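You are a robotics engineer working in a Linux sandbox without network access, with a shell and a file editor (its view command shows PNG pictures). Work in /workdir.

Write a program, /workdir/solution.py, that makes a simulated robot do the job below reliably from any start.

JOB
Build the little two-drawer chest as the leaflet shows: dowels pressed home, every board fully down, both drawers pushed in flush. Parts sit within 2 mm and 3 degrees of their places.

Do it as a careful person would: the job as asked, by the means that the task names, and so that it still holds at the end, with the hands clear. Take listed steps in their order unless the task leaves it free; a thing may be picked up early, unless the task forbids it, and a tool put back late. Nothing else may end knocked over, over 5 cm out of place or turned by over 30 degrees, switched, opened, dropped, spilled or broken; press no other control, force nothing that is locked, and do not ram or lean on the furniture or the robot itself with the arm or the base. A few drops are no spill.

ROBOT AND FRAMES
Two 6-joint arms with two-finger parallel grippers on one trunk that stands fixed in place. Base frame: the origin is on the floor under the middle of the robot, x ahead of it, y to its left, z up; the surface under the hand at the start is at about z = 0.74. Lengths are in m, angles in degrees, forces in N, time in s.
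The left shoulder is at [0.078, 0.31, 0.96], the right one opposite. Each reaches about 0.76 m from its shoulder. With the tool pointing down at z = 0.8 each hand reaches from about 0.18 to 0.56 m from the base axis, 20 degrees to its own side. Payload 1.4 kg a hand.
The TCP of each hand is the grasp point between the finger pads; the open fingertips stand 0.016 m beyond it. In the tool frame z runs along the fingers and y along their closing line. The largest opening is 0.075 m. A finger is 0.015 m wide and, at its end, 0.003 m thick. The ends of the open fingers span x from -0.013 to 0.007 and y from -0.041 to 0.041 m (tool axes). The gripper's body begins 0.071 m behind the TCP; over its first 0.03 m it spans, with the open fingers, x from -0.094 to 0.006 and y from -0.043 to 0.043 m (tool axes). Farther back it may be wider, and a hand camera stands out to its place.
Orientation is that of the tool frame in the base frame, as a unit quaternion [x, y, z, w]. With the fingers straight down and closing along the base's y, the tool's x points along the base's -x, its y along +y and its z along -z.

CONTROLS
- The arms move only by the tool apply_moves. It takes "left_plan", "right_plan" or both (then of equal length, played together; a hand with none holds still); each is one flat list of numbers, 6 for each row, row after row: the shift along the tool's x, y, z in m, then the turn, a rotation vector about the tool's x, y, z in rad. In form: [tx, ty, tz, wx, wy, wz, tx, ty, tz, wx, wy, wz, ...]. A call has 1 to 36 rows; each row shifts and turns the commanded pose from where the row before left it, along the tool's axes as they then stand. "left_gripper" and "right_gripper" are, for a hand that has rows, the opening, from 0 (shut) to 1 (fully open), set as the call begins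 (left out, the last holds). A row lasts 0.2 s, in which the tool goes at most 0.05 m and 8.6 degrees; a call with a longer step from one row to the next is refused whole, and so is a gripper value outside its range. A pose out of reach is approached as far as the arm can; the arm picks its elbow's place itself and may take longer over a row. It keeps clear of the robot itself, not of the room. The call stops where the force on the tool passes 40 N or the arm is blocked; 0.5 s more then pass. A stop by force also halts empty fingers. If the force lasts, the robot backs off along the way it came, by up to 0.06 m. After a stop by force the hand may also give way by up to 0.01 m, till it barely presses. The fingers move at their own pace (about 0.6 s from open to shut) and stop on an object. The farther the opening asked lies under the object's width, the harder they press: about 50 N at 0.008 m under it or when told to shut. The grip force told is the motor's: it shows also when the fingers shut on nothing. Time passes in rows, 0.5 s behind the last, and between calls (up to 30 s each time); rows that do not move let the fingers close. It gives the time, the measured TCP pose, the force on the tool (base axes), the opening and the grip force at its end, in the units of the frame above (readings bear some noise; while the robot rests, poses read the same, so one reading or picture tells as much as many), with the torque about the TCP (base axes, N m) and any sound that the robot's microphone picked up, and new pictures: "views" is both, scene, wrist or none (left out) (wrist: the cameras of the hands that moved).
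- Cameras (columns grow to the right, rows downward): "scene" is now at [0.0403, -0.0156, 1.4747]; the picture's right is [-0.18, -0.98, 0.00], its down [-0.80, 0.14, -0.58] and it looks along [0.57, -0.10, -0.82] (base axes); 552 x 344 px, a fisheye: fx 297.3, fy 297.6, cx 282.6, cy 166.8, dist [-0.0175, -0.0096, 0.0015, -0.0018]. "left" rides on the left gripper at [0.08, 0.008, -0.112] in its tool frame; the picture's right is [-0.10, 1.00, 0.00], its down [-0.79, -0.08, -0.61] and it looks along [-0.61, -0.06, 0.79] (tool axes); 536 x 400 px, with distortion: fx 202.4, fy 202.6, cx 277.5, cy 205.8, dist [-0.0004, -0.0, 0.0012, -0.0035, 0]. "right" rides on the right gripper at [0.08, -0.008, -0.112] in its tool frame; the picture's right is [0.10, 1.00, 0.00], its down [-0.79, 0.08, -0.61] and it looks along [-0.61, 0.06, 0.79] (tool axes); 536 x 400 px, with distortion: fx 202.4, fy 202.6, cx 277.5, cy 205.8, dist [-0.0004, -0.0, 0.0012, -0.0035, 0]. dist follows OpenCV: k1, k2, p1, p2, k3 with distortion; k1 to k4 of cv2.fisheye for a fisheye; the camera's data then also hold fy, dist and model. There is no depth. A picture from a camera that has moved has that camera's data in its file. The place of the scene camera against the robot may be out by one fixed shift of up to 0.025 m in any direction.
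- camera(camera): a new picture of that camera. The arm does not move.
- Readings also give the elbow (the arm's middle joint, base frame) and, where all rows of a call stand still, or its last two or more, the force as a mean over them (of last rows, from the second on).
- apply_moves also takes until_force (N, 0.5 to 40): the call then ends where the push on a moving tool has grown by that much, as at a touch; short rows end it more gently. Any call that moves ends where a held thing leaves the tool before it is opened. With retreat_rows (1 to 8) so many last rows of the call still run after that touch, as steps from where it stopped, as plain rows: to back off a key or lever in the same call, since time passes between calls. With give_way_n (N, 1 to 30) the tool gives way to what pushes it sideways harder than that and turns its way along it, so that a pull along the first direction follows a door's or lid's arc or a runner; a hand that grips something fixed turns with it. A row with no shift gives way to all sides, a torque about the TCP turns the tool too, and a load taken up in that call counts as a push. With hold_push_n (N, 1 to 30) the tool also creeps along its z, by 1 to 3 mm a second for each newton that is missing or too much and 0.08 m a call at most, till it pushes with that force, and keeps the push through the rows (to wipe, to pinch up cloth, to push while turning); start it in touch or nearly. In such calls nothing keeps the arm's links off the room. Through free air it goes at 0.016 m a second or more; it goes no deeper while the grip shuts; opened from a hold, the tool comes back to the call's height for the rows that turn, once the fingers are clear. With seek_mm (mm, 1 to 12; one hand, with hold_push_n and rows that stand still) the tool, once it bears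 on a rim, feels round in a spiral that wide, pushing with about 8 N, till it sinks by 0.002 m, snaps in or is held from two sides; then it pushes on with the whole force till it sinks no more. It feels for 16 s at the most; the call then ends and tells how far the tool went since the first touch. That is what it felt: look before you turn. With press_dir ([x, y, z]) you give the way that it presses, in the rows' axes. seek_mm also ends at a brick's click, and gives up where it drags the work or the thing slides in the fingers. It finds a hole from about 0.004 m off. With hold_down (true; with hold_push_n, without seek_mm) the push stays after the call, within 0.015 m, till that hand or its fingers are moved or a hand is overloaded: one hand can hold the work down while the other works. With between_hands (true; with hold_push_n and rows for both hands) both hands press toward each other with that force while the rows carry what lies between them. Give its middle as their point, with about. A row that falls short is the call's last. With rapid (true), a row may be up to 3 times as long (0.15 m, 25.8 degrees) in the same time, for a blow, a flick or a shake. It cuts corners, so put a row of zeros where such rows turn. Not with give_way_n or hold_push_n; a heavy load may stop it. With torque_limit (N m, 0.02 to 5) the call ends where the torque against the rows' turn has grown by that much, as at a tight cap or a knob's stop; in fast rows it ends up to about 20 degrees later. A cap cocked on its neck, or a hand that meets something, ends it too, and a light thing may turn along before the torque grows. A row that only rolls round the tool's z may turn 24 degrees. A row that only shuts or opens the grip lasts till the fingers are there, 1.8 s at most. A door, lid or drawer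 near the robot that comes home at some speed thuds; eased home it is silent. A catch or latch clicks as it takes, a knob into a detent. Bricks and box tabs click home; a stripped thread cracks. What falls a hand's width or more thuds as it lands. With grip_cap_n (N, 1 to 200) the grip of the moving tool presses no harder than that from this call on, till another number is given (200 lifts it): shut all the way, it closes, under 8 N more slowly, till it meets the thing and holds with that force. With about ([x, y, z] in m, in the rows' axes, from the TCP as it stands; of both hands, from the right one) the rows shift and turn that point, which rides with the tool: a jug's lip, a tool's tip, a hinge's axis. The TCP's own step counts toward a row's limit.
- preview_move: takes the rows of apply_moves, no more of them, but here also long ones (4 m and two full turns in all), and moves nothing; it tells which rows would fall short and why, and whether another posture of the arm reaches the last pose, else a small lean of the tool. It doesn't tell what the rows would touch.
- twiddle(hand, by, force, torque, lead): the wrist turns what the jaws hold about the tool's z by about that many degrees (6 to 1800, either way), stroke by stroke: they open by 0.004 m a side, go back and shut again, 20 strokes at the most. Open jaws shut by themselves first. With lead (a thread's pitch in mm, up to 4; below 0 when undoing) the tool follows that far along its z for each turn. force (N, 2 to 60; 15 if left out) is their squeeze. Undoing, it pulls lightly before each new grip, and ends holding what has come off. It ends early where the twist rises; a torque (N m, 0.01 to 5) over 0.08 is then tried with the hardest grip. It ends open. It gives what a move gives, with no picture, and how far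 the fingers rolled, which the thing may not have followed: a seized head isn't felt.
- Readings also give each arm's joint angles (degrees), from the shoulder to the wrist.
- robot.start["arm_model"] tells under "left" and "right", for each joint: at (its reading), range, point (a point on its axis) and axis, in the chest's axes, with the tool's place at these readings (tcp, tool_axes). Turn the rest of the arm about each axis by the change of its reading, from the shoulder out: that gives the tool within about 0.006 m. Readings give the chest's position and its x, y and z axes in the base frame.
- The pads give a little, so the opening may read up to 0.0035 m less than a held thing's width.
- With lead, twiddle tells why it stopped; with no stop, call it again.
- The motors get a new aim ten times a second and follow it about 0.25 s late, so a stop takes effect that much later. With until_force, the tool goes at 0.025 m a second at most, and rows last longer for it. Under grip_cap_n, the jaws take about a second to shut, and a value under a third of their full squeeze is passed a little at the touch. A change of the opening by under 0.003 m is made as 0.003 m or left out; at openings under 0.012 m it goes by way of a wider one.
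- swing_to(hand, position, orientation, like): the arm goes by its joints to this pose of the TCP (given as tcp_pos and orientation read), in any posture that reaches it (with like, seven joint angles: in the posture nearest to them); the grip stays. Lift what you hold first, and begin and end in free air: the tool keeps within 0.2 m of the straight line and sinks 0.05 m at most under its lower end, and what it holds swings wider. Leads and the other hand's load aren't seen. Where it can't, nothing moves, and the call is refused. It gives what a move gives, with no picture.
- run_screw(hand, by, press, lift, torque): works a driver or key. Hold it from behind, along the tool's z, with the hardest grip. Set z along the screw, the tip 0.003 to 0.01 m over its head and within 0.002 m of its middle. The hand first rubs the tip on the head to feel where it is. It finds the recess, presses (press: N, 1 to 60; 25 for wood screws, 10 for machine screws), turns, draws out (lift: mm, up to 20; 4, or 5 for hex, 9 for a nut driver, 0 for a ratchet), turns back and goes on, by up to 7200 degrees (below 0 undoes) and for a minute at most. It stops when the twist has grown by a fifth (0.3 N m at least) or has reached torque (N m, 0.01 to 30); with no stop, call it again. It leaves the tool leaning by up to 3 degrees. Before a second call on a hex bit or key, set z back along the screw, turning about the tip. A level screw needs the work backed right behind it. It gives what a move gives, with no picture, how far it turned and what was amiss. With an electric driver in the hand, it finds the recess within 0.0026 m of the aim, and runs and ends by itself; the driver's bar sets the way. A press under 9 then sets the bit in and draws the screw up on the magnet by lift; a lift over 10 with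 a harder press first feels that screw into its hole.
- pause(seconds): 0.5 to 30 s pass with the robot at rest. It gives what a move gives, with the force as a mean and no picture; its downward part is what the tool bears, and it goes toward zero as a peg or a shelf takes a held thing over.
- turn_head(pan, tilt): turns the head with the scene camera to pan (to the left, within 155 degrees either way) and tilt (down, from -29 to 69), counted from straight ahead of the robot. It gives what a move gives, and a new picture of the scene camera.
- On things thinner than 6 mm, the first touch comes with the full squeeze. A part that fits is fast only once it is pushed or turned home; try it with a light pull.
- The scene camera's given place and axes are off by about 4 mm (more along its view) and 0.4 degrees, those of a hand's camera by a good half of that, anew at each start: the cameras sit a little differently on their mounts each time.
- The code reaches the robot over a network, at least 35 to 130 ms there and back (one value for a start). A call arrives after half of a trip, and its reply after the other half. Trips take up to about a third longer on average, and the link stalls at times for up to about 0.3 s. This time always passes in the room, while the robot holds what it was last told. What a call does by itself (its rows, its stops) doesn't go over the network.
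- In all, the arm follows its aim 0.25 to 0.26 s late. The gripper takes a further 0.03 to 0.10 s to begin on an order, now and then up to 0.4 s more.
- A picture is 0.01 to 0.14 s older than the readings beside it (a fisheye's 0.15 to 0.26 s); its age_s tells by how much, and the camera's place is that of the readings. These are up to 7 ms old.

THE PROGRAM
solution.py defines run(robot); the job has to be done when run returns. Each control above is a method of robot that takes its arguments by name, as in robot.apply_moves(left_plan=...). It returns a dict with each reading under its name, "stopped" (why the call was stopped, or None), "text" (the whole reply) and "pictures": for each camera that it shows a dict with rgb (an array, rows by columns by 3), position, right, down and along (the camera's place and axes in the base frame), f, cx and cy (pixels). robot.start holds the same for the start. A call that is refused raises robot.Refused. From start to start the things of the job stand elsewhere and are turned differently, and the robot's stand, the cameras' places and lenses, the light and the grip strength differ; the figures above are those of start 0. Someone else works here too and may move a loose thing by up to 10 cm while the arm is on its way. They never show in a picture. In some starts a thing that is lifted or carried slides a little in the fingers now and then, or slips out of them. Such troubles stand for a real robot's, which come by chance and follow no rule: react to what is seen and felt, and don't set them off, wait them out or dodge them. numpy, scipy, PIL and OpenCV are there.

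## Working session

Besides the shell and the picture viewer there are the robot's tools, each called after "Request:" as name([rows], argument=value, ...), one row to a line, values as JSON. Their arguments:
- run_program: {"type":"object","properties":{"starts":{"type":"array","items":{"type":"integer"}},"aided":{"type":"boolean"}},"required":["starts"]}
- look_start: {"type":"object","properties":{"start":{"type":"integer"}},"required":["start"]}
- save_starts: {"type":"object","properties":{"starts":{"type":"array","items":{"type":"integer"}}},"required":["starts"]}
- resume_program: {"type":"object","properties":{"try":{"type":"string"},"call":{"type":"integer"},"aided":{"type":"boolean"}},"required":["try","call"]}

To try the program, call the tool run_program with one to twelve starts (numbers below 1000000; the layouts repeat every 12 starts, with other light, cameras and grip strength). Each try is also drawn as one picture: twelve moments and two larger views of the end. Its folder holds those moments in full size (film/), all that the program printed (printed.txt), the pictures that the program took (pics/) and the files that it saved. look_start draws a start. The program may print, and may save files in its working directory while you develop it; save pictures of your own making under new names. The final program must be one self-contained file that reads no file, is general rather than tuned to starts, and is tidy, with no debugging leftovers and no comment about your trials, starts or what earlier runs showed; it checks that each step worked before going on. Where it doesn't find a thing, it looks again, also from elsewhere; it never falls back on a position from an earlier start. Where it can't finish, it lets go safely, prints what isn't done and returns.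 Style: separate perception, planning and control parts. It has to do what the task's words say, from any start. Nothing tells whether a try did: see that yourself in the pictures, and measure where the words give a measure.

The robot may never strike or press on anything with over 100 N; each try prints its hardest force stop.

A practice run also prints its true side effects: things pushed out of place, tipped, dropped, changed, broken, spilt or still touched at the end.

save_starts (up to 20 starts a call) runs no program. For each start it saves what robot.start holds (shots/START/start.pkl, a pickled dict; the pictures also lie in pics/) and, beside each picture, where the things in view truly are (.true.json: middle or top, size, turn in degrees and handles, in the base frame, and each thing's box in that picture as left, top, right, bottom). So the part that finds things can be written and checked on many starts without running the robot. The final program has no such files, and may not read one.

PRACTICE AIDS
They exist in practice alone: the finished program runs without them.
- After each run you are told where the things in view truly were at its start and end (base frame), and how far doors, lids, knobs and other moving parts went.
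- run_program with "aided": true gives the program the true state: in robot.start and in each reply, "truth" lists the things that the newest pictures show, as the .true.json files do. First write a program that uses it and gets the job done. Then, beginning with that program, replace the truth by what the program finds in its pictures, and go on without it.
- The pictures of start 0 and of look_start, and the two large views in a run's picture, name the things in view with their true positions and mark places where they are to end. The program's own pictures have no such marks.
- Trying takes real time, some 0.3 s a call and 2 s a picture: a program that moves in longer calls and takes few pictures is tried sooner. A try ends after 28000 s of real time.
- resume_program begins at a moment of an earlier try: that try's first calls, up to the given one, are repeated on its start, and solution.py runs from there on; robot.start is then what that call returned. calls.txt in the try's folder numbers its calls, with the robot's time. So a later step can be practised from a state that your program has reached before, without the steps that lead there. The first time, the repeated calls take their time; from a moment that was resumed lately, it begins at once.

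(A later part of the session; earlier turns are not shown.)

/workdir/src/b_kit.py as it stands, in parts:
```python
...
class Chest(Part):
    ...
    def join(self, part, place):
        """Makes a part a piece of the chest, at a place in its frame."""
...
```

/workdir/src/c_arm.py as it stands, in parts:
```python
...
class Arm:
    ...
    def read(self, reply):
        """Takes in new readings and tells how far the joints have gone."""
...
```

```bash
cd /workdir; cat src/d_vision.py
```

```text
# ======================================================================================
# Perception: pictures, outlines of the parts in them, and fits of poses to the outlines
# ======================================================================================

# Usual log brightness and log red/blue ratio of each material; unknown for OTHER.
TINT = np.array([[np.nan, np.nan], [0, 0.05], [-0.8, -0.45], [-0.4, 0.6], [-0.4, 0.3],
                 [-1.6, 0.05], [-1.2, 0.65], [-0.15, 0.0]])
BOX_EDGES = [(axis, a, b) for axis in range(3) for a in (0, 1) for b in (0, 1)]


class Picture:
    """One picture, its lens, and the camera's pose in the board frame."""

    def __init__(self, data, hand=None):
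        self.hand = hand
        self.rgb = data['rgb'].astype(np.float32)
        self.size = np.array(self.rgb.shape[1::-1])
        self.focal = np.array([data['f'], data.get('fy', data['f'])])
        self.centre = np.array([data['cx'], data['cy']])
        self.dist = np.r_[data.get('dist', ()), np.zeros(5)][:5]
        self.fisheye = data.get('model') == 'fisheye'
        u, _, v = np.linalg.svd(np.array([data['right'], data['down'], data['along']]).T)
        self.given = pose(data['position'], u @ v)
        self.pose = self.given
        self.cov = self.solids = self.free = self.outline = self.counts = None
        self.blockers, self.sound = [], False

    def bend(self, xy):
        r2 = np.sum(xy * xy, axis=-1, keepdims=True)
        if self.fisheye:
            r = np.sqrt(r2) + 1e-12
            angle = np.arctan(r)
            return xy * angle * np.polyval(np.r_[self.dist[3::-1], 1], angle ** 2) / r
        k1, k2, p1, p2, k3 = self.dist
        p = np.array([p2, p1])
        return xy * (1 + r2 * (k1 + r2 * (k2 + r2 * k3)) + 2 * (xy @ p)[..., None]) + p * r2

    def project(self, points):
        """Pixels and depths of points of the board frame."""
        local = (points - self.pose[:3, 3]) @ self.pose[:3, :3]
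        depth = local[..., 2]
        xy = np.clip(local[..., :2] / np.maximum(depth, 1e-4)[..., None], -8, 8)
        return self.bend(xy) * self.focal + self.centre, depth

    def rays(self, pixels):
        """Directions through pixels, scaled to unit depth."""
        bent = (np.asarray(pixels, float) - self.centre) / self.focal
        if self.fisheye:
            r = np.linalg.norm(bent, axis=-1, keepdims=True) + 1e-12
            angle = r
            for _ in range(4):
                angle = r / np.polyval(np.r_[self.dist[3::-1], 1], angle ** 2)
            xy = bent * np.tan(np.minimum(angle, 1.5)) / r
        else:
            xy = bent
            for _ in range(3):
                xy = xy + bent - self.bend(xy)
        return np.concatenate([xy, np.ones_like(xy[..., :1])], axis=-1) @ self.pose[:3, :3].T

    def on_level(self, pixels, z):
        rays = self.rays(pixels)
        return self.pose[:3, 3] + rays * ((z - self.pose[2, 3]) / rays[..., 2:])

    def inside(self, pixels, margin=2):
        return np.all((pixels > margin) & (pixels < self.size - 1 - margin), axis=-1)

    def sample(self, pixels, image=None):
        image = self.rgb if image is None else image
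        flat = pixels.reshape(-1, pixels.shape[-2], 2).astype(np.float32)
        values = cv2.remap(image, flat, None, cv2.INTER_LINEAR, borderMode=cv2.BORDER_REPLICATE)
        return values.reshape(pixels.shape[:-1] + image.shape[2:])


class Solids:
    """The boxes of some parts as they stand, for rays and distances."""

    def __init__(self, parts, bulk=True):
        rows = [(part, lo, hi, colour) for part in parts for lo, hi, colour in part.boxes + part.bulk * bulk]
        self.parts = [row[0] for row in rows]
        self.axes = np.array([part.pose[:3, :3] for part in self.parts]).reshape(-1, 3, 3)
        self.middle = np.array([apply(part.pose, (lo + hi) / 2) for part, lo, hi, _ in rows]).reshape(-1, 3)
        self.half = np.array([(hi - lo) / 2 for _, lo, hi, _ in rows]).reshape(-1, 3)
        self.colour = np.array([row[3] for row in rows] + [OTHER])

    def cast(self, origin, rays):
        """For each ray the depth of the first hit, the box (-1 for none) and its face."""
        shape = rays.shape[:-1]
        rays = rays.reshape(-1, 3).astype(np.float32)
        start = np.einsum('bji,bj->bi', self.axes, origin - self.middle)
        enters, leave = [], np.inf
        for axis in range(3):
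            slope = 1 / (rays @ self.axes[:, :, axis].T.astype(np.float32) + np.float32(1e-9))
            middle = -start[:, axis].astype(np.float32) * slope
            reach = self.half[:, axis].astype(np.float32) * np.abs(slope)
            enters.append(middle - reach)
            leave = np.minimum(leave, middle + reach)
        enter = np.maximum(np.maximum(enters[0], enters[1]), enters[2])
        enter[(enter > leave) | (enter < 0.02)] = np.inf
        box = enter.argmin(axis=1)
        row = np.arange(len(box))
        depth = enter[row, box]
        face = np.argmax([e[row, box] for e in enters], axis=0)
        none = np.isinf(depth)
        return depth.reshape(shape), np.where(none, -1, box).reshape(shape), np.where(none, 0, face).reshape(shape)

    def distance(self, points, far=0.04, steep=1.0):
        """Signed distance of each point from the nearest box, up to a limit; heights count steep times."""
        flat = points.reshape(-1, 3).astype(np.float32)
        order = np.argsort(flat[:, 1])
        x, y, z = ordered = np.ascontiguousarray(flat[order].T)
        least = np.full(len(flat), far, np.float32)
        reach = np.einsum('bij,bj->bi', np.abs(self.axes), self.half) + far
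        low, high = self.middle - reach, self.middle + reach
        for b in np.flatnonzero(np.all((high > ordered.min(axis=1)) & (low < ordered.max(axis=1)), axis=1)):
            i, j = np.searchsorted(y, np.float32([low[b, 1], high[b, 1]]))
            near = i + np.flatnonzero((z[i:j] < high[b, 2]) & (x[i:j] > low[b, 0]) & (x[i:j] < high[b, 0]))
            beyond = np.abs(self.axes[b].T @ (ordered[:, near] - self.middle[b][:, None])) - self.half[b][:, None]
            beyond[np.abs(self.axes[b, 2]).argmax()] *= steep
            outside = np.sqrt(np.square(np.maximum(beyond, 0)).sum(axis=0))
            least[near] = np.minimum(least[near], outside + np.minimum(beyond.max(axis=0), 0))
        result = np.empty_like(least)
        result[order] = least
        return result.reshape(points.shape[:-1])


def box_pieces(picture, part):
    """Short pieces (from, to) of the box edges of a part that face the camera."""
    eye = apply(inverse(part.pose), picture.pose[:3, 3])
    lines = []
    for lo, hi, _ in part.boxes:
        ends = (lo, hi)
        facing = (eye < lo, eye > hi)
        for axis, a, b in BOX_EDGES:
            i, j = (axis + 1) % 3, (axis + 2) % 3
            if facing[a][i] or facing[b][j]:
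                line = np.array([lo, hi])
                line[:, i], line[:, j] = ends[a][i], ends[b][j]
                lines.append(line)
    if not lines:
        return np.zeros((0, 2, 3))
    lines = apply(part.pose, np.array(lines))
    share = np.linspace(0, 1, 41)
    pixels, depth = picture.project(lines[:, :1] + share[:, None] * (lines[:, 1:] - lines[:, :1]))
    seen = picture.inside(pixels, -10) & (depth > 0.02)
    lengths = np.linalg.norm(np.diff(pixels, axis=1), axis=2) * (seen[:, 1:] & seen[:, :-1])
    pieces = [np.zeros((0, 2, 3))]
    for line, run in zip(lines, np.c_[np.zeros(len(lines)), np.cumsum(lengths, axis=1)]):
        if run[-1] > 7:
            cuts = np.interp(np.linspace(1.5, run[-1] - 1.5, int(run[-1] / 16) + 2), run, share)
            points = line[0] + cuts[:, None] * (line[1] - line[0])
            pieces.append(np.stack([points[:-1], points[1:]], axis=1))
    return np.concatenate(pieces)


def round_pieces(picture, points):
    """Short pieces of the outline of a convex round piece, with its inside on their left."""
    pixels, depth = picture.project(points)
    if depth.min() < 0.02 or not picture.inside(pixels).any():
        return np.zeros((0, 2, 3))
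    hull = cv2.convexHull(pixels.astype(np.float32), clockwise=True, returnPoints=False)[:, 0]
    hull = np.r_[hull, hull[0]]
    run = np.r_[0, np.cumsum(np.linalg.norm(np.diff(pixels[hull], axis=0), axis=1))]
    if run[-1] < 11:
        return np.zeros((0, 2, 3))
    middles = np.linspace(0, run[-1], max(6, int(run[-1] / 4)), endpoint=False)
    at = (middles[:, None] + [-0.8, 0.8]) % run[-1]
    return np.stack([np.interp(at, run, points[hull, axis]) for axis in range(3)], axis=-1)


class Outline:
    """The pieces of outline that a picture should show of some parts."""

    def __init__(self, picture, parts, solids):
        pieces, owner, colour = [np.zeros((0, 2, 3))], [], []
        for index, part in enumerate(parts):
            if part.edges:
                groups = [(round_pieces(picture, apply(part.pose, points)), c) for points, c in part.rounds]
                for found, c in groups + [(box_pieces(picture, part), -1)]:
                    pieces.append(found)
                    owner += [index] * len(found)
                    colour += [c] * len(found)
        pieces, owner, colour = np.concatenate(pieces), np.array(owner, int), np.array(colour, int)
        pixels, depth = picture.project(pieces)
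        along = unit(pixels[:, 1] - pixels[:, 0] + 1e-9)
        normal = np.c_[-along[:, 1], along[:, 0]]
        across = pixels[:, :, None] + np.array([-2.6, -0.8, 0.8, 2.6])[:, None] * normal[:, None, None]
        hit, box, face = solids.cast(picture.pose[:3, 3], picture.rays(across))
        label, seen = box * 3 + face, solids.colour[box]
        is_round = colour >= 0
        hidden = hit < (depth * 0.96 - 0.002)[:, :, None]
        grazing = picture.focal[0] * 0.06
        near = np.abs(hit - depth[:, :, None]) < depth[:, :, None] / grazing
        index_of = {id(part): index for index, part in enumerate(parts)}
        own = np.array([index_of.get(id(part), -1) for part in solids.parts] + [-1])[box] == owner[:, None, None]
        step = (label[:, :, 1] != label[:, :, 2]) & np.any((own & near)[:, :, 1:3], axis=2)
        flush = (face[:, :, 1] == face[:, :, 2]) & (seen[:, :, 1] == seen[:, :, 2]) & np.all(near[:, :, 1:3], axis=2)
        step &= ~(flush & np.all(own[:, :, 1:3], axis=2))
        contrast = seen[:, :, 1] != seen[:, :, 2]
        alone = (label[:, :, 0] == label[:, :, 1]) & (label[:, :, 2] == label[:, :, 3])
        plain = (seen[:, :, 0] == seen[:, :, 1]) & (seen[:, :, 2] == seen[:, :, 3])
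        good_box = np.all(step & (alone | (contrast & plain)), axis=1) & np.all(seen[:, 0] == seen[:, 1], axis=1)
        covered = hit < (depth - 0.0006 - depth / picture.focal[0])[:, :, None]
        sunk = np.any(covered[:, :, 1], axis=1) & (colour != BLACK)
        good_round = ~sunk & ~np.any(hidden[:, :, :2] | (hidden & ~own)[:, :, 2:], axis=(1, 2))
        keep = np.where(is_round, good_round, good_box) & np.all(picture.inside(pixels, 4), axis=1)
        sides = np.c_[np.where(is_round, colour, seen[:, 0, 1]), seen[:, 0, 2]]

        self.picture, self.owner, self.sides = picture, owner[keep], sides[keep]
        self.pixels, self.normal, self.points = pixels[keep], normal[keep], pieces[keep].mean(axis=1)
        self.noise = np.where(is_round, 0.5, np.where(np.all(alone & contrast, axis=1), 0.3, 0.55))[keep]
        moved = picture.project(self.points[:, None] + np.vstack([np.zeros(3), 1e-4 * np.eye(3)]))[0]
        self.slope = np.einsum('nij,nj->ni', moved[:, 1:] - moved[:, :1], self.normal) / 1e-4
        self.trust = np.zeros(len(self.owner))

    def search(self, reach):
        """The four likeliest edges across each piece: their offsets in pixels and their weights."""
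        if len(self.owner) == 0:
            return np.zeros((0, 4)), np.zeros((0, 4))
        steps = np.arange(-reach - 2, reach + 2.1, 0.5)
        share = np.linspace(0, 1, 7)[:, None]
        line = self.pixels[:, :1] + share * (self.pixels[:, 1:] - self.pixels[:, :1])
        profile = self.picture.sample(line[:, :, None] + steps[:, None] * self.normal[:, None, None]).mean(axis=1)
        change = profile[:, 3:] + profile[:, 2:-1] - profile[:, 1:-2] - profile[:, :-3]
        strength = np.sqrt(np.square(change).mean(axis=2)) / 2
        before, middle, after = strength[:, :-2], strength[:, 1:-1], strength[:, 2:]
        fine = 0.25 * (after - before) / np.maximum(2 * middle - before - after, 1e-3)
        offsets = (steps[2:-3] + 0.25) + np.clip(fine, -0.25, 0.25)
        logs = np.log(profile + 12)
        jump = logs[:, :-5] - logs[:, 5:]
        light, tint = jump.mean(axis=2), jump[..., 0] - jump[..., 2]
        expected = TINT[self.sides[:, 0]] - TINT[self.sides[:, 1]]
        misfit = np.square((light - expected[:, :1]) / 0.6) + np.square((tint - 0.8 * expected[:, 1:]) / 0.28)
        match = np.where(np.isnan(misfit), 0.4, 0.04 + np.exp(-0.5 * np.nan_to_num(misfit)))
        weights = np.where((middle >= before) & (middle > after), match * middle ** 2 / (middle ** 2 + 36), 0)
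        best = np.argsort(-weights * (1 - 0.3 * np.abs(offsets) / reach), axis=1)[:, :4]
        return np.take_along_axis(offsets, best, 1), np.take_along_axis(weights, best, 1)

    def jacobian(self, T):
        """Pixels that each piece moves for a step of a frame T that carries it."""
        return np.c_[self.slope @ T[:3, :3], np.cross(self.points - T[:3, 3], self.slope) @ T[:3, :3]]


def agreement(offsets, weights, moved, width):
    """Weight of each found edge when the pieces have moved so far."""
    return weights * np.exp(-0.5 * np.square((offsets - moved[..., None]) / width))


def solve_offsets(J, offsets, weights, noise, mean, cov, widths, starts):
    """The robust step that lays the pieces on their edges, and its information matrix."""
    prior = np.linalg.inv(cov)
    trials = [np.zeros(len(mean))]
    if starts:
        draws = np.random.default_rng(0).standard_normal((starts, len(mean))) @ np.linalg.cholesky(cov).T + mean
        scores = agreement(offsets, weights, draws @ J.T, widths[0]).max(axis=2).sum(axis=1)
        trials += list(draws[np.argsort(-scores)[:5]])
    best = None
    rows = np.arange(len(J))
    for step in trials:
        for width in widths:
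            for _ in range(2):
                support = agreement(offsets, weights, J @ step, width)
                choice = support.argmax(axis=1)
                trust = support[rows, choice] / (support.sum(axis=1) + 0.12)
                scale = trust / (noise ** 2 + max(width - 0.7, 0) ** 2)
                information = J.T @ (J * scale[:, None])
                step = np.linalg.solve(information + prior, J.T @ (scale * offsets[rows, choice]) + prior @ mean)
        score = 3 * trust.sum() - 0.5 * (step - mean) @ prior @ (step - mean)
        if best is None or score > best[0]:
            best = score, step, information, trust
    return best[1:]


def fit(pictures, parts, free=(), blockers=()):
    """Adjusts the pictures' cameras and the free parts to the edges; all need a covariance.

    A held part rides on the camera of its hand, another on its base.  Returns for each part
    the number of pieces of outline that were looked for and the number found.
    """
    blocks = list(pictures) + list(free)
    cameras = {picture.hand: picture for picture in pictures}
    carrier = {id(part): cameras.get(part.hand) if part.hand else part.base for part in list(parts) + list(blockers)}
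    size = 6 * len(blocks)
    cov = np.zeros((size, size))
    for i, block in enumerate(blocks):
        cov[6 * i:6 * i + 6, 6 * i:6 * i + 6] = block.cov
    total = np.zeros(size)
    reach = None
    for round_number in range(4):
        solids = Solids(list(parts) + list(blockers), bulk=False)
        outlines = [Outline(picture, parts, solids) for picture in pictures]
        J = np.zeros((sum(len(o.owner) for o in outlines), size))
        first = 0
        for outline in outlines:
            rows = slice(first, first + len(outline.owner))
            first = rows.stop
            for i, block in enumerate(blocks):
                rides = np.array([part is block or carrier[id(part)] is block for part in parts], float)
                sign = rides[outline.owner] - (block is outline.picture)
                J[rows, 6 * i:6 * i + 6] = sign[:, None] * outline.jacobian(block.pose)
        owner = np.concatenate([o.owner for o in outlines])
        if len(J) == 0:
            trust, information = np.zeros(0), 0
            break
        if reach is None:
            doubts = np.sqrt(np.sum(J @ cov * J, axis=1))
            doubt = max(np.percentile(doubts[owner == i], 80) for i in np.unique(owner))
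            reach = int(np.clip(2.5 * doubt + 2, 4, 36))
        offsets, weights = map(np.concatenate, zip(*(outline.search(reach) for outline in outlines)))
        noise = np.concatenate([outline.noise for outline in outlines])
        widths = np.geomspace(np.clip(reach / 4, 1.2, 4), 0.7, 3 if reach <= 4 else 5)
        starts = 0 if reach <= 5 else min(25 * reach, 600)
        step, information, trust = solve_offsets(J, offsets, weights, noise, -total, cov, widths, starts)
        total += step
        for i, block in enumerate(blocks):
            before, block.pose = block.pose, block.pose @ step_pose(step[6 * i:6 * i + 6])
            for part in list(parts) + list(blockers):
                if carrier[id(part)] is block:
                    part.pose = block.pose @ inverse(before) @ part.pose
        moved = np.abs(J @ step).max()
        if moved < 0.7 and reach <= 6:
            break
        reach = 4 if moved < 8 else 6
    after = np.linalg.inv(information + np.linalg.inv(cov))
    for i, block in enumerate(blocks):
        block.cov = after[6 * i:6 * i + 6, 6 * i:6 * i + 6]
    first = 0
    for outline in outlines:
        outline.trust = trust[first:first + len(outline.owner)]
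        outline.picture.outline = outline
        first += len(outline.owner)
    return {part: (int(np.sum(owner == i)), int(np.sum(trust[owner == i] > 0.4))) for i, part in enumerate(parts)}


def refine(pictures, parts, free, blockers):
    """Fits, but keeps only what the edges bear out.  Returns the parts that were found."""
    before = {part: (part.pose, part.cov) for part in free}
    for part in free:
        part.stir(0.1)
    counts = fit(pictures, parts, free, blockers)
    seen = [part for part, (looked, found) in counts.items() if found >= max(6, 0.5 * looked)]
    for picture in pictures:
        found = (picture.outline.trust > 0.4) & np.array([part in seen for part in parts])[picture.outline.owner]
        picture.sound, picture.counts = found.sum() >= max(6, 0.36 * len(found)), counts
    for part in free:
        if part not in seen:
            part.pose, part.cov = before[part]
    return seen


def seek(pictures, part, others):
    """A clearly better pose, somewhat further afield, for a part whose outline was hardly found; or None."""
    looked, found = pictures[0].counts[part]
    if part.boxes and looked >= 14 and found < 0.68 * looked:
        for size in (3,) if part.base else (3, 9):
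            twin = part.at(part.pose)
            twin.stir(size)
            wanted, got = fit(list(map(copy.copy, pictures)), [twin], [twin], list(map(copy.copy, others)))[twin]
            if got > max(0.58 * wanted, 1.15 * found + 4):
                return twin.pose
    return None


def observe(pictures, parts, blockers):
    """Refines the cameras and all parts but the first; does so anew if one of them has strayed."""
    before = [(thing, thing.pose, thing.cov) for thing in pictures + parts + blockers]
    seen = refine(pictures, parts, parts[1:], blockers)
    places = {part: seek(pictures, part, [rest for rest in parts if rest is not part] + blockers) for part in parts[1:]}
    strays = {part: place for part, place in places.items() if place is not None}
    if strays:
        for thing, place, cov in before:
            thing.pose, thing.cov = strays.get(thing, place), cov
        for part in strays:
            part.stir(1)
        seen = refine(pictures, parts, parts[1:], blockers)
    for part, (looked, found) in pictures[0].counts.items():
        missing = looked >= 25 and found < 0.3 * looked and all(picture.sound for picture in pictures)
        part.lost = bool(part.boxes) and part not in seen and (part.lost or missing)
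    return seen


def foresee(picture, part, base, blockers):
    """How uncertain the corners of a part would be against a base, going by one picture that is yet to be taken."""
    outline = Outline(picture, [part, base], Solids([part, base, *blockers], bulk=False))
    noise = np.hypot(outline.noise, 0.3 * MM * np.linalg.norm(outline.slope, axis=1))
    J = outline.jacobian(part.pose) / (noise * np.where(outline.sides[:, 0] == outline.sides[:, 1], 2, 1))[:, None]
    prior = np.linalg.inv(part.play + spread(1.5, 1.5, 1.5, 0.5, 0.5, 0.5) * (1 if part.hand else 0.2))
    cov = sum(np.linalg.inv(J[outline.owner == i].T @ J[outline.owner == i] + prior) for i in (0, 1))
    levers = np.array([np.c_[np.eye(3), np.cross(np.eye(3), corner).T] for corner in part.shell(1.0)])
    return np.sqrt(np.einsum('nij,jk,nik->n', levers, cov, levers).mean())
```

```bash
cd /workdir; sed -n 60,200p src/a_geometry.py; cat src/c_arm.py src/e_calibration.py; cat src/*.py | awk '{l=length($0); if(l>140)a++; else if(l>130)b++; else if(l>120)c++} END{print a,b,c}'; python3 -c "import pyflakes" ; python3 -c "import black"
```

```text
    if R is not None:
        T[:3, :3] = R
    return T


def inverse(T):
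    return np.linalg.inv(T)


def apply(T, points):
    """One or many points, moved by one or many poses."""
    points = np.asarray(points)
    shift = T[..., :3, 3] if T.ndim == 2 or points.ndim == 1 else T[..., None, :3, 3]
    return points @ np.swapaxes(T[..., :3, :3], -1, -2) + shift


def step_pose(step):
    """Pose of a small step: a shift and a rotation vector."""
    return pose(step[:3], rot_about(step[3:]))


def step_between(A, B):
    """The step, in the axes of A, that leads from pose A to pose B."""
    return np.r_[A[:3, :3].T @ (B[:3, 3] - A[:3, 3]), rotvec(A[:3, :3].T @ B[:3, :3])]


def shifted(T, shift):
    T = T.copy()
    T[..., :3, 3] += shift
    return T


def raised(T, height):
    return shifted(T, (0, 0, height))


def blend(A, B, share):
    return A @ step_pose(share * step_between(A, B))


def unit(v):
    v = np.asarray(v, float)
    return v / np.linalg.norm(v, axis=-1, keepdims=True)


def heading(T):
    return np.arctan2(T[1, 0], T[0, 0])


def surface(lo, hi, spacing):
    """Points on the faces of a box."""
    counts = np.maximum(np.ceil((hi - lo) / spacing).astype(int), 1)
    cells = np.stack(np.meshgrid(*(np.arange(n + 1) for n in counts)), axis=-1).reshape(-1, 3)
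    return lo + (hi - lo) * cells[np.any((cells == 0) | (cells == counts), axis=1)] / counts


def spread(x, y, z, rx, ry, rz):
    """Covariance of a pose from standard deviations in millimetres and degrees."""
    return np.diag(np.square([x * MM, y * MM, z * MM, rx * DEG, ry * DEG, rz * DEG]))


# ======================================================================================
# The arms: kinematics in the robot's base frame, and the shape of a hand
# ======================================================================================

SHOULDER = {'left': np.array([0.06, 0.3, 0.96]), 'right': np.array([0.06, -0.3, 0.96])}
SHOULDER_OUT, UPPER_ARM, FOREARM, FOREARM_BEND, WRIST = 0.0191, 0.264, 0.2531, 0.2398, 0.0748
TOOL = np.array([0.0441, 0, 0.1654])
JOINT_LOW = np.array([-120, -60, 36, -81, -80, -110]) * DEG
JOINT_HIGH = np.array([120, 105, 165, 81, 80, 110]) * DEG
STIFFNESS = np.array([350, 350, 350, 20, 20, 20.0])
STICKING = np.array([0.06, 0.28, 0.1, 0.45, 0.4, 0.38]) * DEG
FULL_OPENING = 0.075
TIP = 0.016
HAND_LINE, ARM_GAP = np.linspace(-TOOL, [-0.044, 0, -0.04], 6), 0.13


def chain(q, hand):
    """The joints' places and axes, and the tool's pose."""
    R1 = rot_z(q[0])
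    R2, R3, R4 = R1 @ rot_y(q[1]), R1 @ rot_y(q[1] + q[2] - FOREARM_BEND), R1 @ rot_y(q[1] + q[2] + q[3])
    R6 = R4 @ rot_x(q[4]) @ rot_z(q[5])
    shoulder = SHOULDER[hand] + SHOULDER_OUT * R1[:, 0]
    elbow = shoulder + UPPER_ARM * R2[:, 2]
    wrist = elbow + FOREARM * R3[:, 2]
    hub = wrist + WRIST * R4[:, 2]
    places = np.array([SHOULDER[hand], shoulder, elbow, wrist, hub, hub])
    axes = np.array([R1[:, 2], R1[:, 1], R1[:, 1], R1[:, 1], R4[:, 0], R6[:, 2]])
    return places, axes, pose(hub + R6 @ TOOL, R6)


def forward(q, hand):
    return chain(q, hand)[2]


def jacobian(q, hand, point=(0, 0, 0)):
    """Shift and turn (base axes) of a point of the tool for a turn of each joint."""
    places, axes, tool = chain(q, hand)
    return np.vstack([np.cross(axes, apply(tool, point) - places).T, axes.T])


def backward(T, hand):
    """Joint angles for one or many tool poses; NaN beyond the arm's length."""
    R = T[..., :3, :3]
    hub = T[..., :3, 3] - R @ TOOL - SHOULDER[hand]
    q0 = np.arctan2(hub[..., 1], hub[..., 0])
    c, s = np.cos(q0)[..., None], np.sin(q0)[..., None]
    ahead, aside = c * R[..., 0, :] + s * R[..., 1, :], c * R[..., 1, :] - s * R[..., 0, :]
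    pitch = np.arctan2(ahead[..., 2], R[..., 2, 2]) % (2 * np.pi)
    out = np.hypot(hub[..., 0], hub[..., 1]) - SHOULDER_OUT - WRIST * np.sin(pitch)
    up = hub[..., 2] - WRIST * np.cos(pitch)
    cosine = (out ** 2 + up ** 2 - UPPER_ARM ** 2 - FOREARM ** 2) / (2 * UPPER_ARM * FOREARM)
    bend = np.where(np.abs(cosine) < 1, np.arccos(np.clip(cosine, -1, 1)), np.nan)
    q1 = np.arctan2(out, up) - np.arctan2(FOREARM * np.sin(bend), UPPER_ARM + FOREARM * np.cos(bend))
    q2 = bend + FOREARM_BEND
    return np.stack([q0, q1, q2, pitch - q1 - q2, -np.arcsin(np.clip(aside[..., 2], -1, 1)),
                     np.arctan2(aside[..., 0], aside[..., 1])], axis=-1)


def read_joints(reply, hand):
    """Joint angles that agree best with the rounded readings of joints, elbow and tool."""
    angles = reply[hand + '_joint angles']
    side = -1 if hand == 'left' else 1
    q = np.array([side * angles[0], angles[1], angles[3], angles[4], side * (angles[5] - 90), side * angles[6]]) * DEG
    places, axes, tool = chain(q, hand)
    elbow = np.cross(axes, places[2] - places).T * [1, 1, 0, 0, 0, 0]
    turn = Rotation.from_quat(reply[hand + '_orientation']).as_matrix() @ tool[:3, :3].T
    J = np.vstack([np.eye(6), jacobian(q, hand), elbow[:2]])
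    gap = np.r_[np.zeros(6), reply[hand + '_tcp_pos'] - tool[:3, 3], rotvec(turn), (reply[hand + '_elbow'] - places[2])[:2]]
    weight = 1 / np.r_[[0.04 * DEG] * 6, [0.06 * MM] * 3, [0.05 * DEG] * 3, [0.12 * MM] * 2]
    return q + np.linalg.lstsq(J * weight[:, None], gap * weight, rcond=None)[0]


def joint_room(q):
    """How far the nearest joint is from its limit; negative if beyond it or out of reach."""
    return np.nan_to_num(np.minimum(q - JOINT_LOW, JOINT_HIGH - q), nan=-1.0).min(axis=-1)


def skeleton(q, hand):
    """Points along an arm's two long links, and then along its wrist and hand."""
    places, _, tool = chain(q, hand)
    links = np.linspace(places[1:4], places[2:5], 6, axis=1).reshape(-1, 3)
    return np.vstack([links, apply(tool, HAND_LINE), apply(tool, [[0.07, 0, -0.125]])])


def elbow_room(one, another):
    """How much more room than they need two skeletons, up to their hands, leave for the other arm; an elbow needs the most."""
    gaps = np.linalg.norm(one[:, None] - another, axis=2)
    gaps = np.minimum(gaps, gaps.T).min(axis=1)
    return min(gaps[:18].min() - ARM_GAP, gaps[5] - 0.185)


def tool_axes(azimuth, tilt, roll=0.0):
    """Fingers down, tilted forward toward the azimuth with the camera underneath, then rolled."""
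    return rot_z(azimuth) @ rot_y(-tilt) @ np.diag([-1.0, 1, -1]) @ rot_z(roll)


# Along a finger, in millimetres: z in the tool frame, x of its back edge, its thickness.
FINGER = np.array([(16, -6, 3), (12, -10, 3.7), (8, -13.5, 4.5), (0, -20.5, 6.2), (-10, -30, 9.5), (-20, -41, 12.5),
                   (-32, -58, 16), (-42, -80, 19), (-54, -94, 23), (-68, -94, 25)])
FINGER_FRONT = 6
HAND_BOXES = [(-94, 7, -44, 44, -101, -68, BLACK), (-76, -12, -32, 32, -200, -101, BLACK),
              (-12, 70, -10, 10, -134, -122, BLACK), (66, 100, -22, 22, -138, -114, BLACK), (72, 92, -22, 22, -114, -104, BLACK)]


def hand_boxes(width):
    """Boxes round a hand that is open this wide."""
    half = width / MM / 2
    boxes = list(HAND_BOXES)
    for (z1, front, thin), (z0, back, thick) in zip(FINGER[:-1], FINGER[1:]):
        outer, edge = half + (thin + thick) / 2, (front + back) / 2
        boxes += [(edge, FINGER_FRONT, low, high, z0, z1, BLACK) for low, high in ((half, outer), (-outer, -half))]
    return boxes


def make_hand(hand, width, at):
    part = Part(hand + ' hand', hand_boxes(width), at=at, edges=False)
    part.hand = hand
    return part


def make_fingertips(width, at):
    """The ends of both fingers, as their camera sees them."""
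    half = width / MM / 2 + 0.4
    corners = np.array([(x, half + y, z) for z, back, thick in ((16, -5.5, 2.75), (2, -18.5, 5.5))
                        for x in (back, 5.2) for y in (0, thick)])
    return Part('fingertips', rounds=[(corners * [1, side, 1], BLACK) for side in (1, -1)], at=at)


class Arm:
    """One arm: its readings, its command, the side of its gears' play, and the sag of its joints."""

    def __init__(self, hand, reply):
        self.hand = hand
        self.q = self.command = read_joints(reply, hand)
        self.command_known = True
        self.sense, self.sag = np.zeros(6), np.zeros(6)
        self.read(reply)

    def read(self, reply):
        """Takes in new readings and tells how far the joints have gone."""
        before, self.q = self.q, read_joints(reply, self.hand)
        moved = self.q - before
        self.sense = np.clip(self.sense + moved / (0.12 * DEG) * (np.abs(moved) > 0.07 * DEG), -1, 1)
        lead = self.command - self.q
        self.sag = np.clip(self.sag, lead - 1.3 * STICKING, lead + 1.3 * STICKING)
        self.width, self.force = reply[self.hand + '_width'], reply[self.hand + '_wrist_force']
        self.gripping = self.width > 0.001 and reply[self.hand + '_grasp_force'] > 5
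        return np.linalg.norm(moved)


class Calibration:
    """Learns from the pictures where the hands truly are for given joint readings.

    A Kalman filter holds the board's pose in the base frame and, for each arm, a shift and a
    tilt of its base, joint offsets, sag, play, the camera's seat and a slowly changing rest.
    """

    BOARD = 4
    ARM = 35
    REST = np.r_[[0.15 * DEG] * 6, [0.4 * MM] * 3]
    PRIOR = np.r_[[12 * MM] * 3, [0.4 * DEG] * 2, np.array([1, 2, 2, 3, 2.5, 3.5]) * DEG, [0.7 * DEG] * 3,
                  [0.06 * DEG] * 6, [1.5 * MM] * 3, [0.2 * DEG] * 3, REST]
    PLAY = np.array([-0.03, -0.09, 0, -0.05, -0.1, -0.13]) * DEG
    NOISE = spread(0.15, 0.15, 0.15, 0.05, 0.05, 0.05)

    def __init__(self, seats):
        self.seat = seats
        self.fingers = {hand: inverse(seats[hand]) for hand in HANDS}
        self.state = np.zeros(self.BOARD + 2 * self.ARM)
        self.cov = np.diag(np.square(np.r_[np.zeros(self.BOARD), self.PRIOR, self.PRIOR]))

    def span(self, hand):
        first = self.BOARD + self.ARM * HANDS.index(hand)
        return slice(first, first + self.ARM)

    def board(self, state=None):
        """The board's pose in the base frame."""
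        state = self.state if state is None else state
        return pose(state[:3], rot_z(state[3]))

    def set_board(self, T, shift, turn):
        self.state[:self.BOARD] = *T[:3, 3], heading(T)
        self.doubt_board(shift, turn, lift=shift / 2)

    def doubt_board(self, shift, turn, lift=0.0):
        self.cov[:self.BOARD, :self.BOARD] += np.diag(np.square([shift, shift, lift, turn]))

    def terms(self, hand, state):
        """Board frame from the arm's own frame, and the camera's seat on the tool."""
        a = state[self.span(hand)]
        base = pose(SHOULDER[hand] + a[:3] + a[32:], rot_about([a[3], a[4], 0])) @ pose(-SHOULDER[hand])
        return inverse(self.board(state)) @ base, self.seat[hand] @ step_pose(a[20:26])

    def offsets(self, hand, q, sense, state):
        a = state[self.span(hand)]
        upper, fore, tool = np.sin([q[..., 1], q[..., 1] + q[..., 2] - FOREARM_BEND, q[..., 1:4].sum(axis=-1)])
        sag = np.stack([0 * upper, a[11] * (upper + fore), a[12] * fore, a[13] * tool, 0 * upper, 0 * upper], axis=-1)
        return a[5:11] + sag + (self.PLAY + a[14:20]) * sense + a[26:32]

    def camera(self, hand, q, sense, state=None):
        state = self.state if state is None else state
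        frame, seat = self.terms(hand, state)
        true = q + self.offsets(hand, q, sense, state)
        return frame @ (forward(true, hand) if true.ndim == 1 else np.array([forward(t, hand) for t in true])) @ seat

    def tool(self, hand, q, sense=0.0):
        """True pose of the fingers in the board frame, at one or many sets of readings."""
        return self.camera(hand, q, sense) @ self.fingers[hand]

    def joints(self, hand, tools, sense=0.0):
        """The readings at which the fingers are at one or many poses of the board frame."""
        frame, seat = self.terms(hand, self.state)
        true = backward(inverse(frame) @ tools @ inverse(seat @ self.fingers[hand]), hand)
        return true - self.offsets(hand, true - self.state[self.span(hand)][5:11], sense, self.state)

    def travelled(self, hand, angle):
        """The unexplained rest of the error fades and is renewed as the joints travel."""
        rest = np.arange(len(self.state))[self.span(hand)][26:]
        keep = np.exp(-0.04 - angle / (25 * DEG))
        self.state[rest] *= keep
        self.cov[rest] *= keep
        self.cov[:, rest] *= keep
        self.cov[rest, rest] += (1 - keep ** 2) * self.REST ** 2

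    def expect(self, hand, q, sense):
        """The camera's pose, its covariance, and how it depends on the state."""
        T = self.camera(hand, q, sense)
        H = np.zeros((6, len(self.state)))
        back = inverse(T)
        for i in np.r_[:self.BOARD, self.span(hand)]:
            state = self.state.copy()
            state[i] += 1e-6
            D = back @ self.camera(hand, q, sense, state)
            H[:, i] = np.array([D[0, 3], D[1, 3], D[2, 3], D[2, 1], D[0, 2], D[1, 0]]) / 1e-6
        return T, H @ self.cov @ H.T + self.NOISE, H

    def learn(self, hand, q, sense, picture):
        """Takes in a camera pose that was fitted with the expected one as its prior."""
        T, S, H = self.expect(hand, q, sense)
        gain = self.cov @ H.T @ np.linalg.inv(S)
        self.state += gain @ step_between(T, picture.pose)
        self.state += gain @ step_between(self.camera(hand, q, sense), picture.pose) * (np.trace(S[3:, 3:]) > DEG ** 2)
        values, vectors = np.linalg.eigh(S - picture.cov)
        self.cov -= gain @ (vectors * np.maximum(values, 0)) @ vectors.T @ gain.T
        self.cov = (self.cov + self.cov.T) / 2
4 31 61Traceback (most recent call last):
  File "<string>", line 1, in <module>
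    import pyflakes
ModuleNotFoundError: No module named 'pyflakes'
Traceback (most recent call last):
  File "<string>", line 1, in <module>
    import black
ModuleNotFoundError: No module named 'black'
```

```bash
cd /workdir; awk 'length($0)>130 {print FILENAME":"FNR": "$0}' src/*.py | sed 's#src/##'; cat > /tmp/unused.py <<'EOF'
import ast,re,glob,collections
s=''.join(open(f).read() for f in sorted(glob.glob('/workdir/src/*.py')))
t=ast.parse(s); words=collections.Counter(re.findall(r'[A-Za-z_][A-Za-z_0-9]*',re.sub(r'""".*?"""|#.*?\n','',s,flags=re.S)))
print('once:',[w for w,n in words.items() if n==1 and any(isinstance(x,(ast.FunctionDef,ast.ClassDef)) and x.name==w or isinstance(x,ast.Name) and isinstance(x.ctx,ast.Store) and x.id==w or isinstance(x,ast.Attribute) and isinstance(x.ctx,ast.Store) and x.attr==w for x in ast.walk(t))])
for f in ast.walk(t):
    if isinstance(f,ast.FunctionDef):
        st={x.id for x in ast.walk(f) if isinstance(x,ast.Name) and isinstance(x.ctx,ast.Store)}|{a.arg for a in f.args.args}
        ld={x.id for x in ast.walk(f) if isinstance(x,ast.Name) and isinstance(x.ctx,ast.Load)}
        if st-ld-{'_','self'}: print(f.name,st-ld)
EOF
python3 /tmp/unused.py
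```

```text
b_kit.py:127:     boxes = [(0, 7.8, -55.1, 55.1, 0.5, 72.8, PINK), (7.8, 116.5, -55.1, -50.2, 0, 62.8, WOOD), (7.8, 116.5, 50.2, 55.1, 0, 62.8, WOOD),
b_kit.py:142:         (265, 600, -900, 900, TABLE, 260, OTHER), (-215, 270, 395, 900, TABLE, 70, OTHER), (-215, 270, -900, -395, TABLE, 70, OTHER)])
f_search.py:212:     """The pose, near one of some places, at which a picture shows most of a part's outline; None unless that is well over a share of it."""
g_grips.py:142:             options.append((pose(point - R @ TIP_MIDDLE, R), -abs(tilt - 8) / 20 - abs(lean) / 2 - abs(share - 0.5) * length / 40))
g_grips.py:150:     return Grips(0.0, [(pose(point - R @ TIP_MIDDLE - way * np.abs(R[:, 0] @ way) * 0.006, R), 8 * (R[:, 2] @ way - 1)) for R in turns])
g_grips.py:169:            'left': [wall_grips((side * x - 5, y, 16), (side * x + 5, y, 16), 7, 2 * half + 12, tilts=(0, 6, 12, 16, 20, 24), spacing=5)
h_planner.py:12:     OPENS = np.vstack([np.tile([0, np.sign(lo[1] + hi[1]) / 2, 0], (len(surface(lo, hi, min(0.005 + 0.2 * (TIP - hi[2]), 0.017))), 1))
h_planner.py:34:         return np.min([(self.solids.distance(self.cloud(raised(tools, up), opening) - lower, 0.01, 8) - self.margin / 2).min(axis=-1)
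h_planner.py:103:         """The least room between the arms while one goes through some joint angles, and the other stays or goes through its own."""
h_planner.py:195:         """Places, the nearest first, where a drawer or the loose top is out of the way of a point, and grips for taking it there."""
h_planner.py:197:             grips, places = TOP_GRIPS, [pose((x, y, 0.025)) for x in (-0.13, -0.115, -0.1, -0.085) for y in np.arange(-0.05, 0.051, 0.01)]
h_planner.py:227:         """Two grips, back to back, for a long wall: one to take it up, and one for the other hand to take it through its goals."""
h_planner.py:251:         return places[max(free, key=lambda i: round(min(self.between(part.hand, giving[i], [taking[i], raised(taking[i], 0.05)]), 0.005), 3))]
h_planner.py:260:             return max((ways.merits + self.ease(hand, np.array(places)[:, None] @ ways.tools).sum(axis=0)).max() for hand in HANDS)
h_planner.py:263:         for stage in sorted(self.vacant(part, stages), key=lambda stage: -rough(grips, [part.pose, stage]) - rough(last_grips, [stage, *goals]))[:6]:
h_planner.py:292:         return self.search(hand, dowel, lambda settings: squeeze_grip(dowel, settings), [-3.5, -28 * DEG, -10 * DEG, -0.008, -0.003, 0.004],
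h_planner.py:313:             gain = np.max(gains * np.interp(strokes, [0, 1, 1.5, 7], [0, 1, 0.5, 0.25]), where=open_, initial=0) if open_[2] else -1
h_planner.py:322:         """The tool pose for letting go of a held dowel on the loose top, and its place there, where a hand can take it by one end."""
h_planner.py:335:                 place = pose([*held[i, :2, 3], spots[0, 2] + 0.004], rot_z(np.arctan2(held[i, 1, 2], held[i, 0, 2])) @ rot_y(np.pi / 2))
h_planner.py:338:                 score = scores[i] + np.max(picks.merits + self.ease(picker, picks.tools) + safety(space.leeway(picks.tools, 0.018) - 0.005))
h_planner.py:427:         options = self.viewpoints(hand, points, np.ones(len(points)), self.things() + busy + list(map(part.at, (part.pose, *way))))
i_control.py:104:         """Takes a hand to some joint angles along a free way, and tells if it got there; if wary, it stops short of a tight spot."""
i_control.py:197:             self.call('apply_moves', hold_push_n=force, press_dir=(-self.tool(hand)[2, :3]).tolist(), **{hand + '_plan': [0.0] * 6 * 20})
j_survey.py:120:         """Takes the picture that shows most of some weighted points, with the fingers over a floor; None if no hand can look there."""
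j_survey.py:172:                 fitted = Solids([self.world.chest.pegs()]).distance(axis + np.linspace(0, 0.03, 7)[:, None, None] * unit(eye - axis)).min() < 0.005
k_board.py:93:         self.line_up(part.hand, lambda: base.pose @ place @ inverse(part.grip), 0, apply(part.grip, point), way, within, turn, tries)
l_dowels.py:70:         """The worth of the loose dowel that is best taken next, the dowel, the way to take it, and whether that is a mere squeeze."""
l_dowels.py:79:                 worth = choice.score - 2.5 * squeeze - 1.5 * (not direct and not squeeze) + 2 * stands(dowel) - 2 * self.missed(dowel)
l_dowels.py:97:             pushes = [(self.plan.nudge(hand, loose), loose) for loose in self.world.loose_dowels() for hand in HANDS if not stands(loose)]
l_dowels.py:107:         """Moves a drawer or the top aside if that makes a dowel much easier to take, and tells if there was such a move to try."""
l_dowels.py:109:             if Solids([part]).distance(np.array([dowel.pose[:3, 3] for dowel in self.world.loose_dowels()] + [9 * UP]), 0.1).min() < 0.07:
m_carcass.py:157:         """Moves a board that rests on its pegs round a small circle until it has sunk to a height; this also rights pegs that lean."""
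z_job.py:67:         """The pose nearest to a goal to which the hands can slide the work board with holds that score enough; None if that is hardly a move."""
z_job.py:79:             self.persist(lambda: self.bench.slide_board(self.next_stop(goal, least)), lambda: self.next_stop(goal, least) is None, 3, 6)
zz_run.py:5:     steps = [('finding the parts', job.survey.begin), ('the dowels', job.set_dowels), ('the partition and the sides', job.stand_uprights),
once: ['round_number', '__add__', '__bool__']
fit {'round_number'}
resting_places {'colour'}
```

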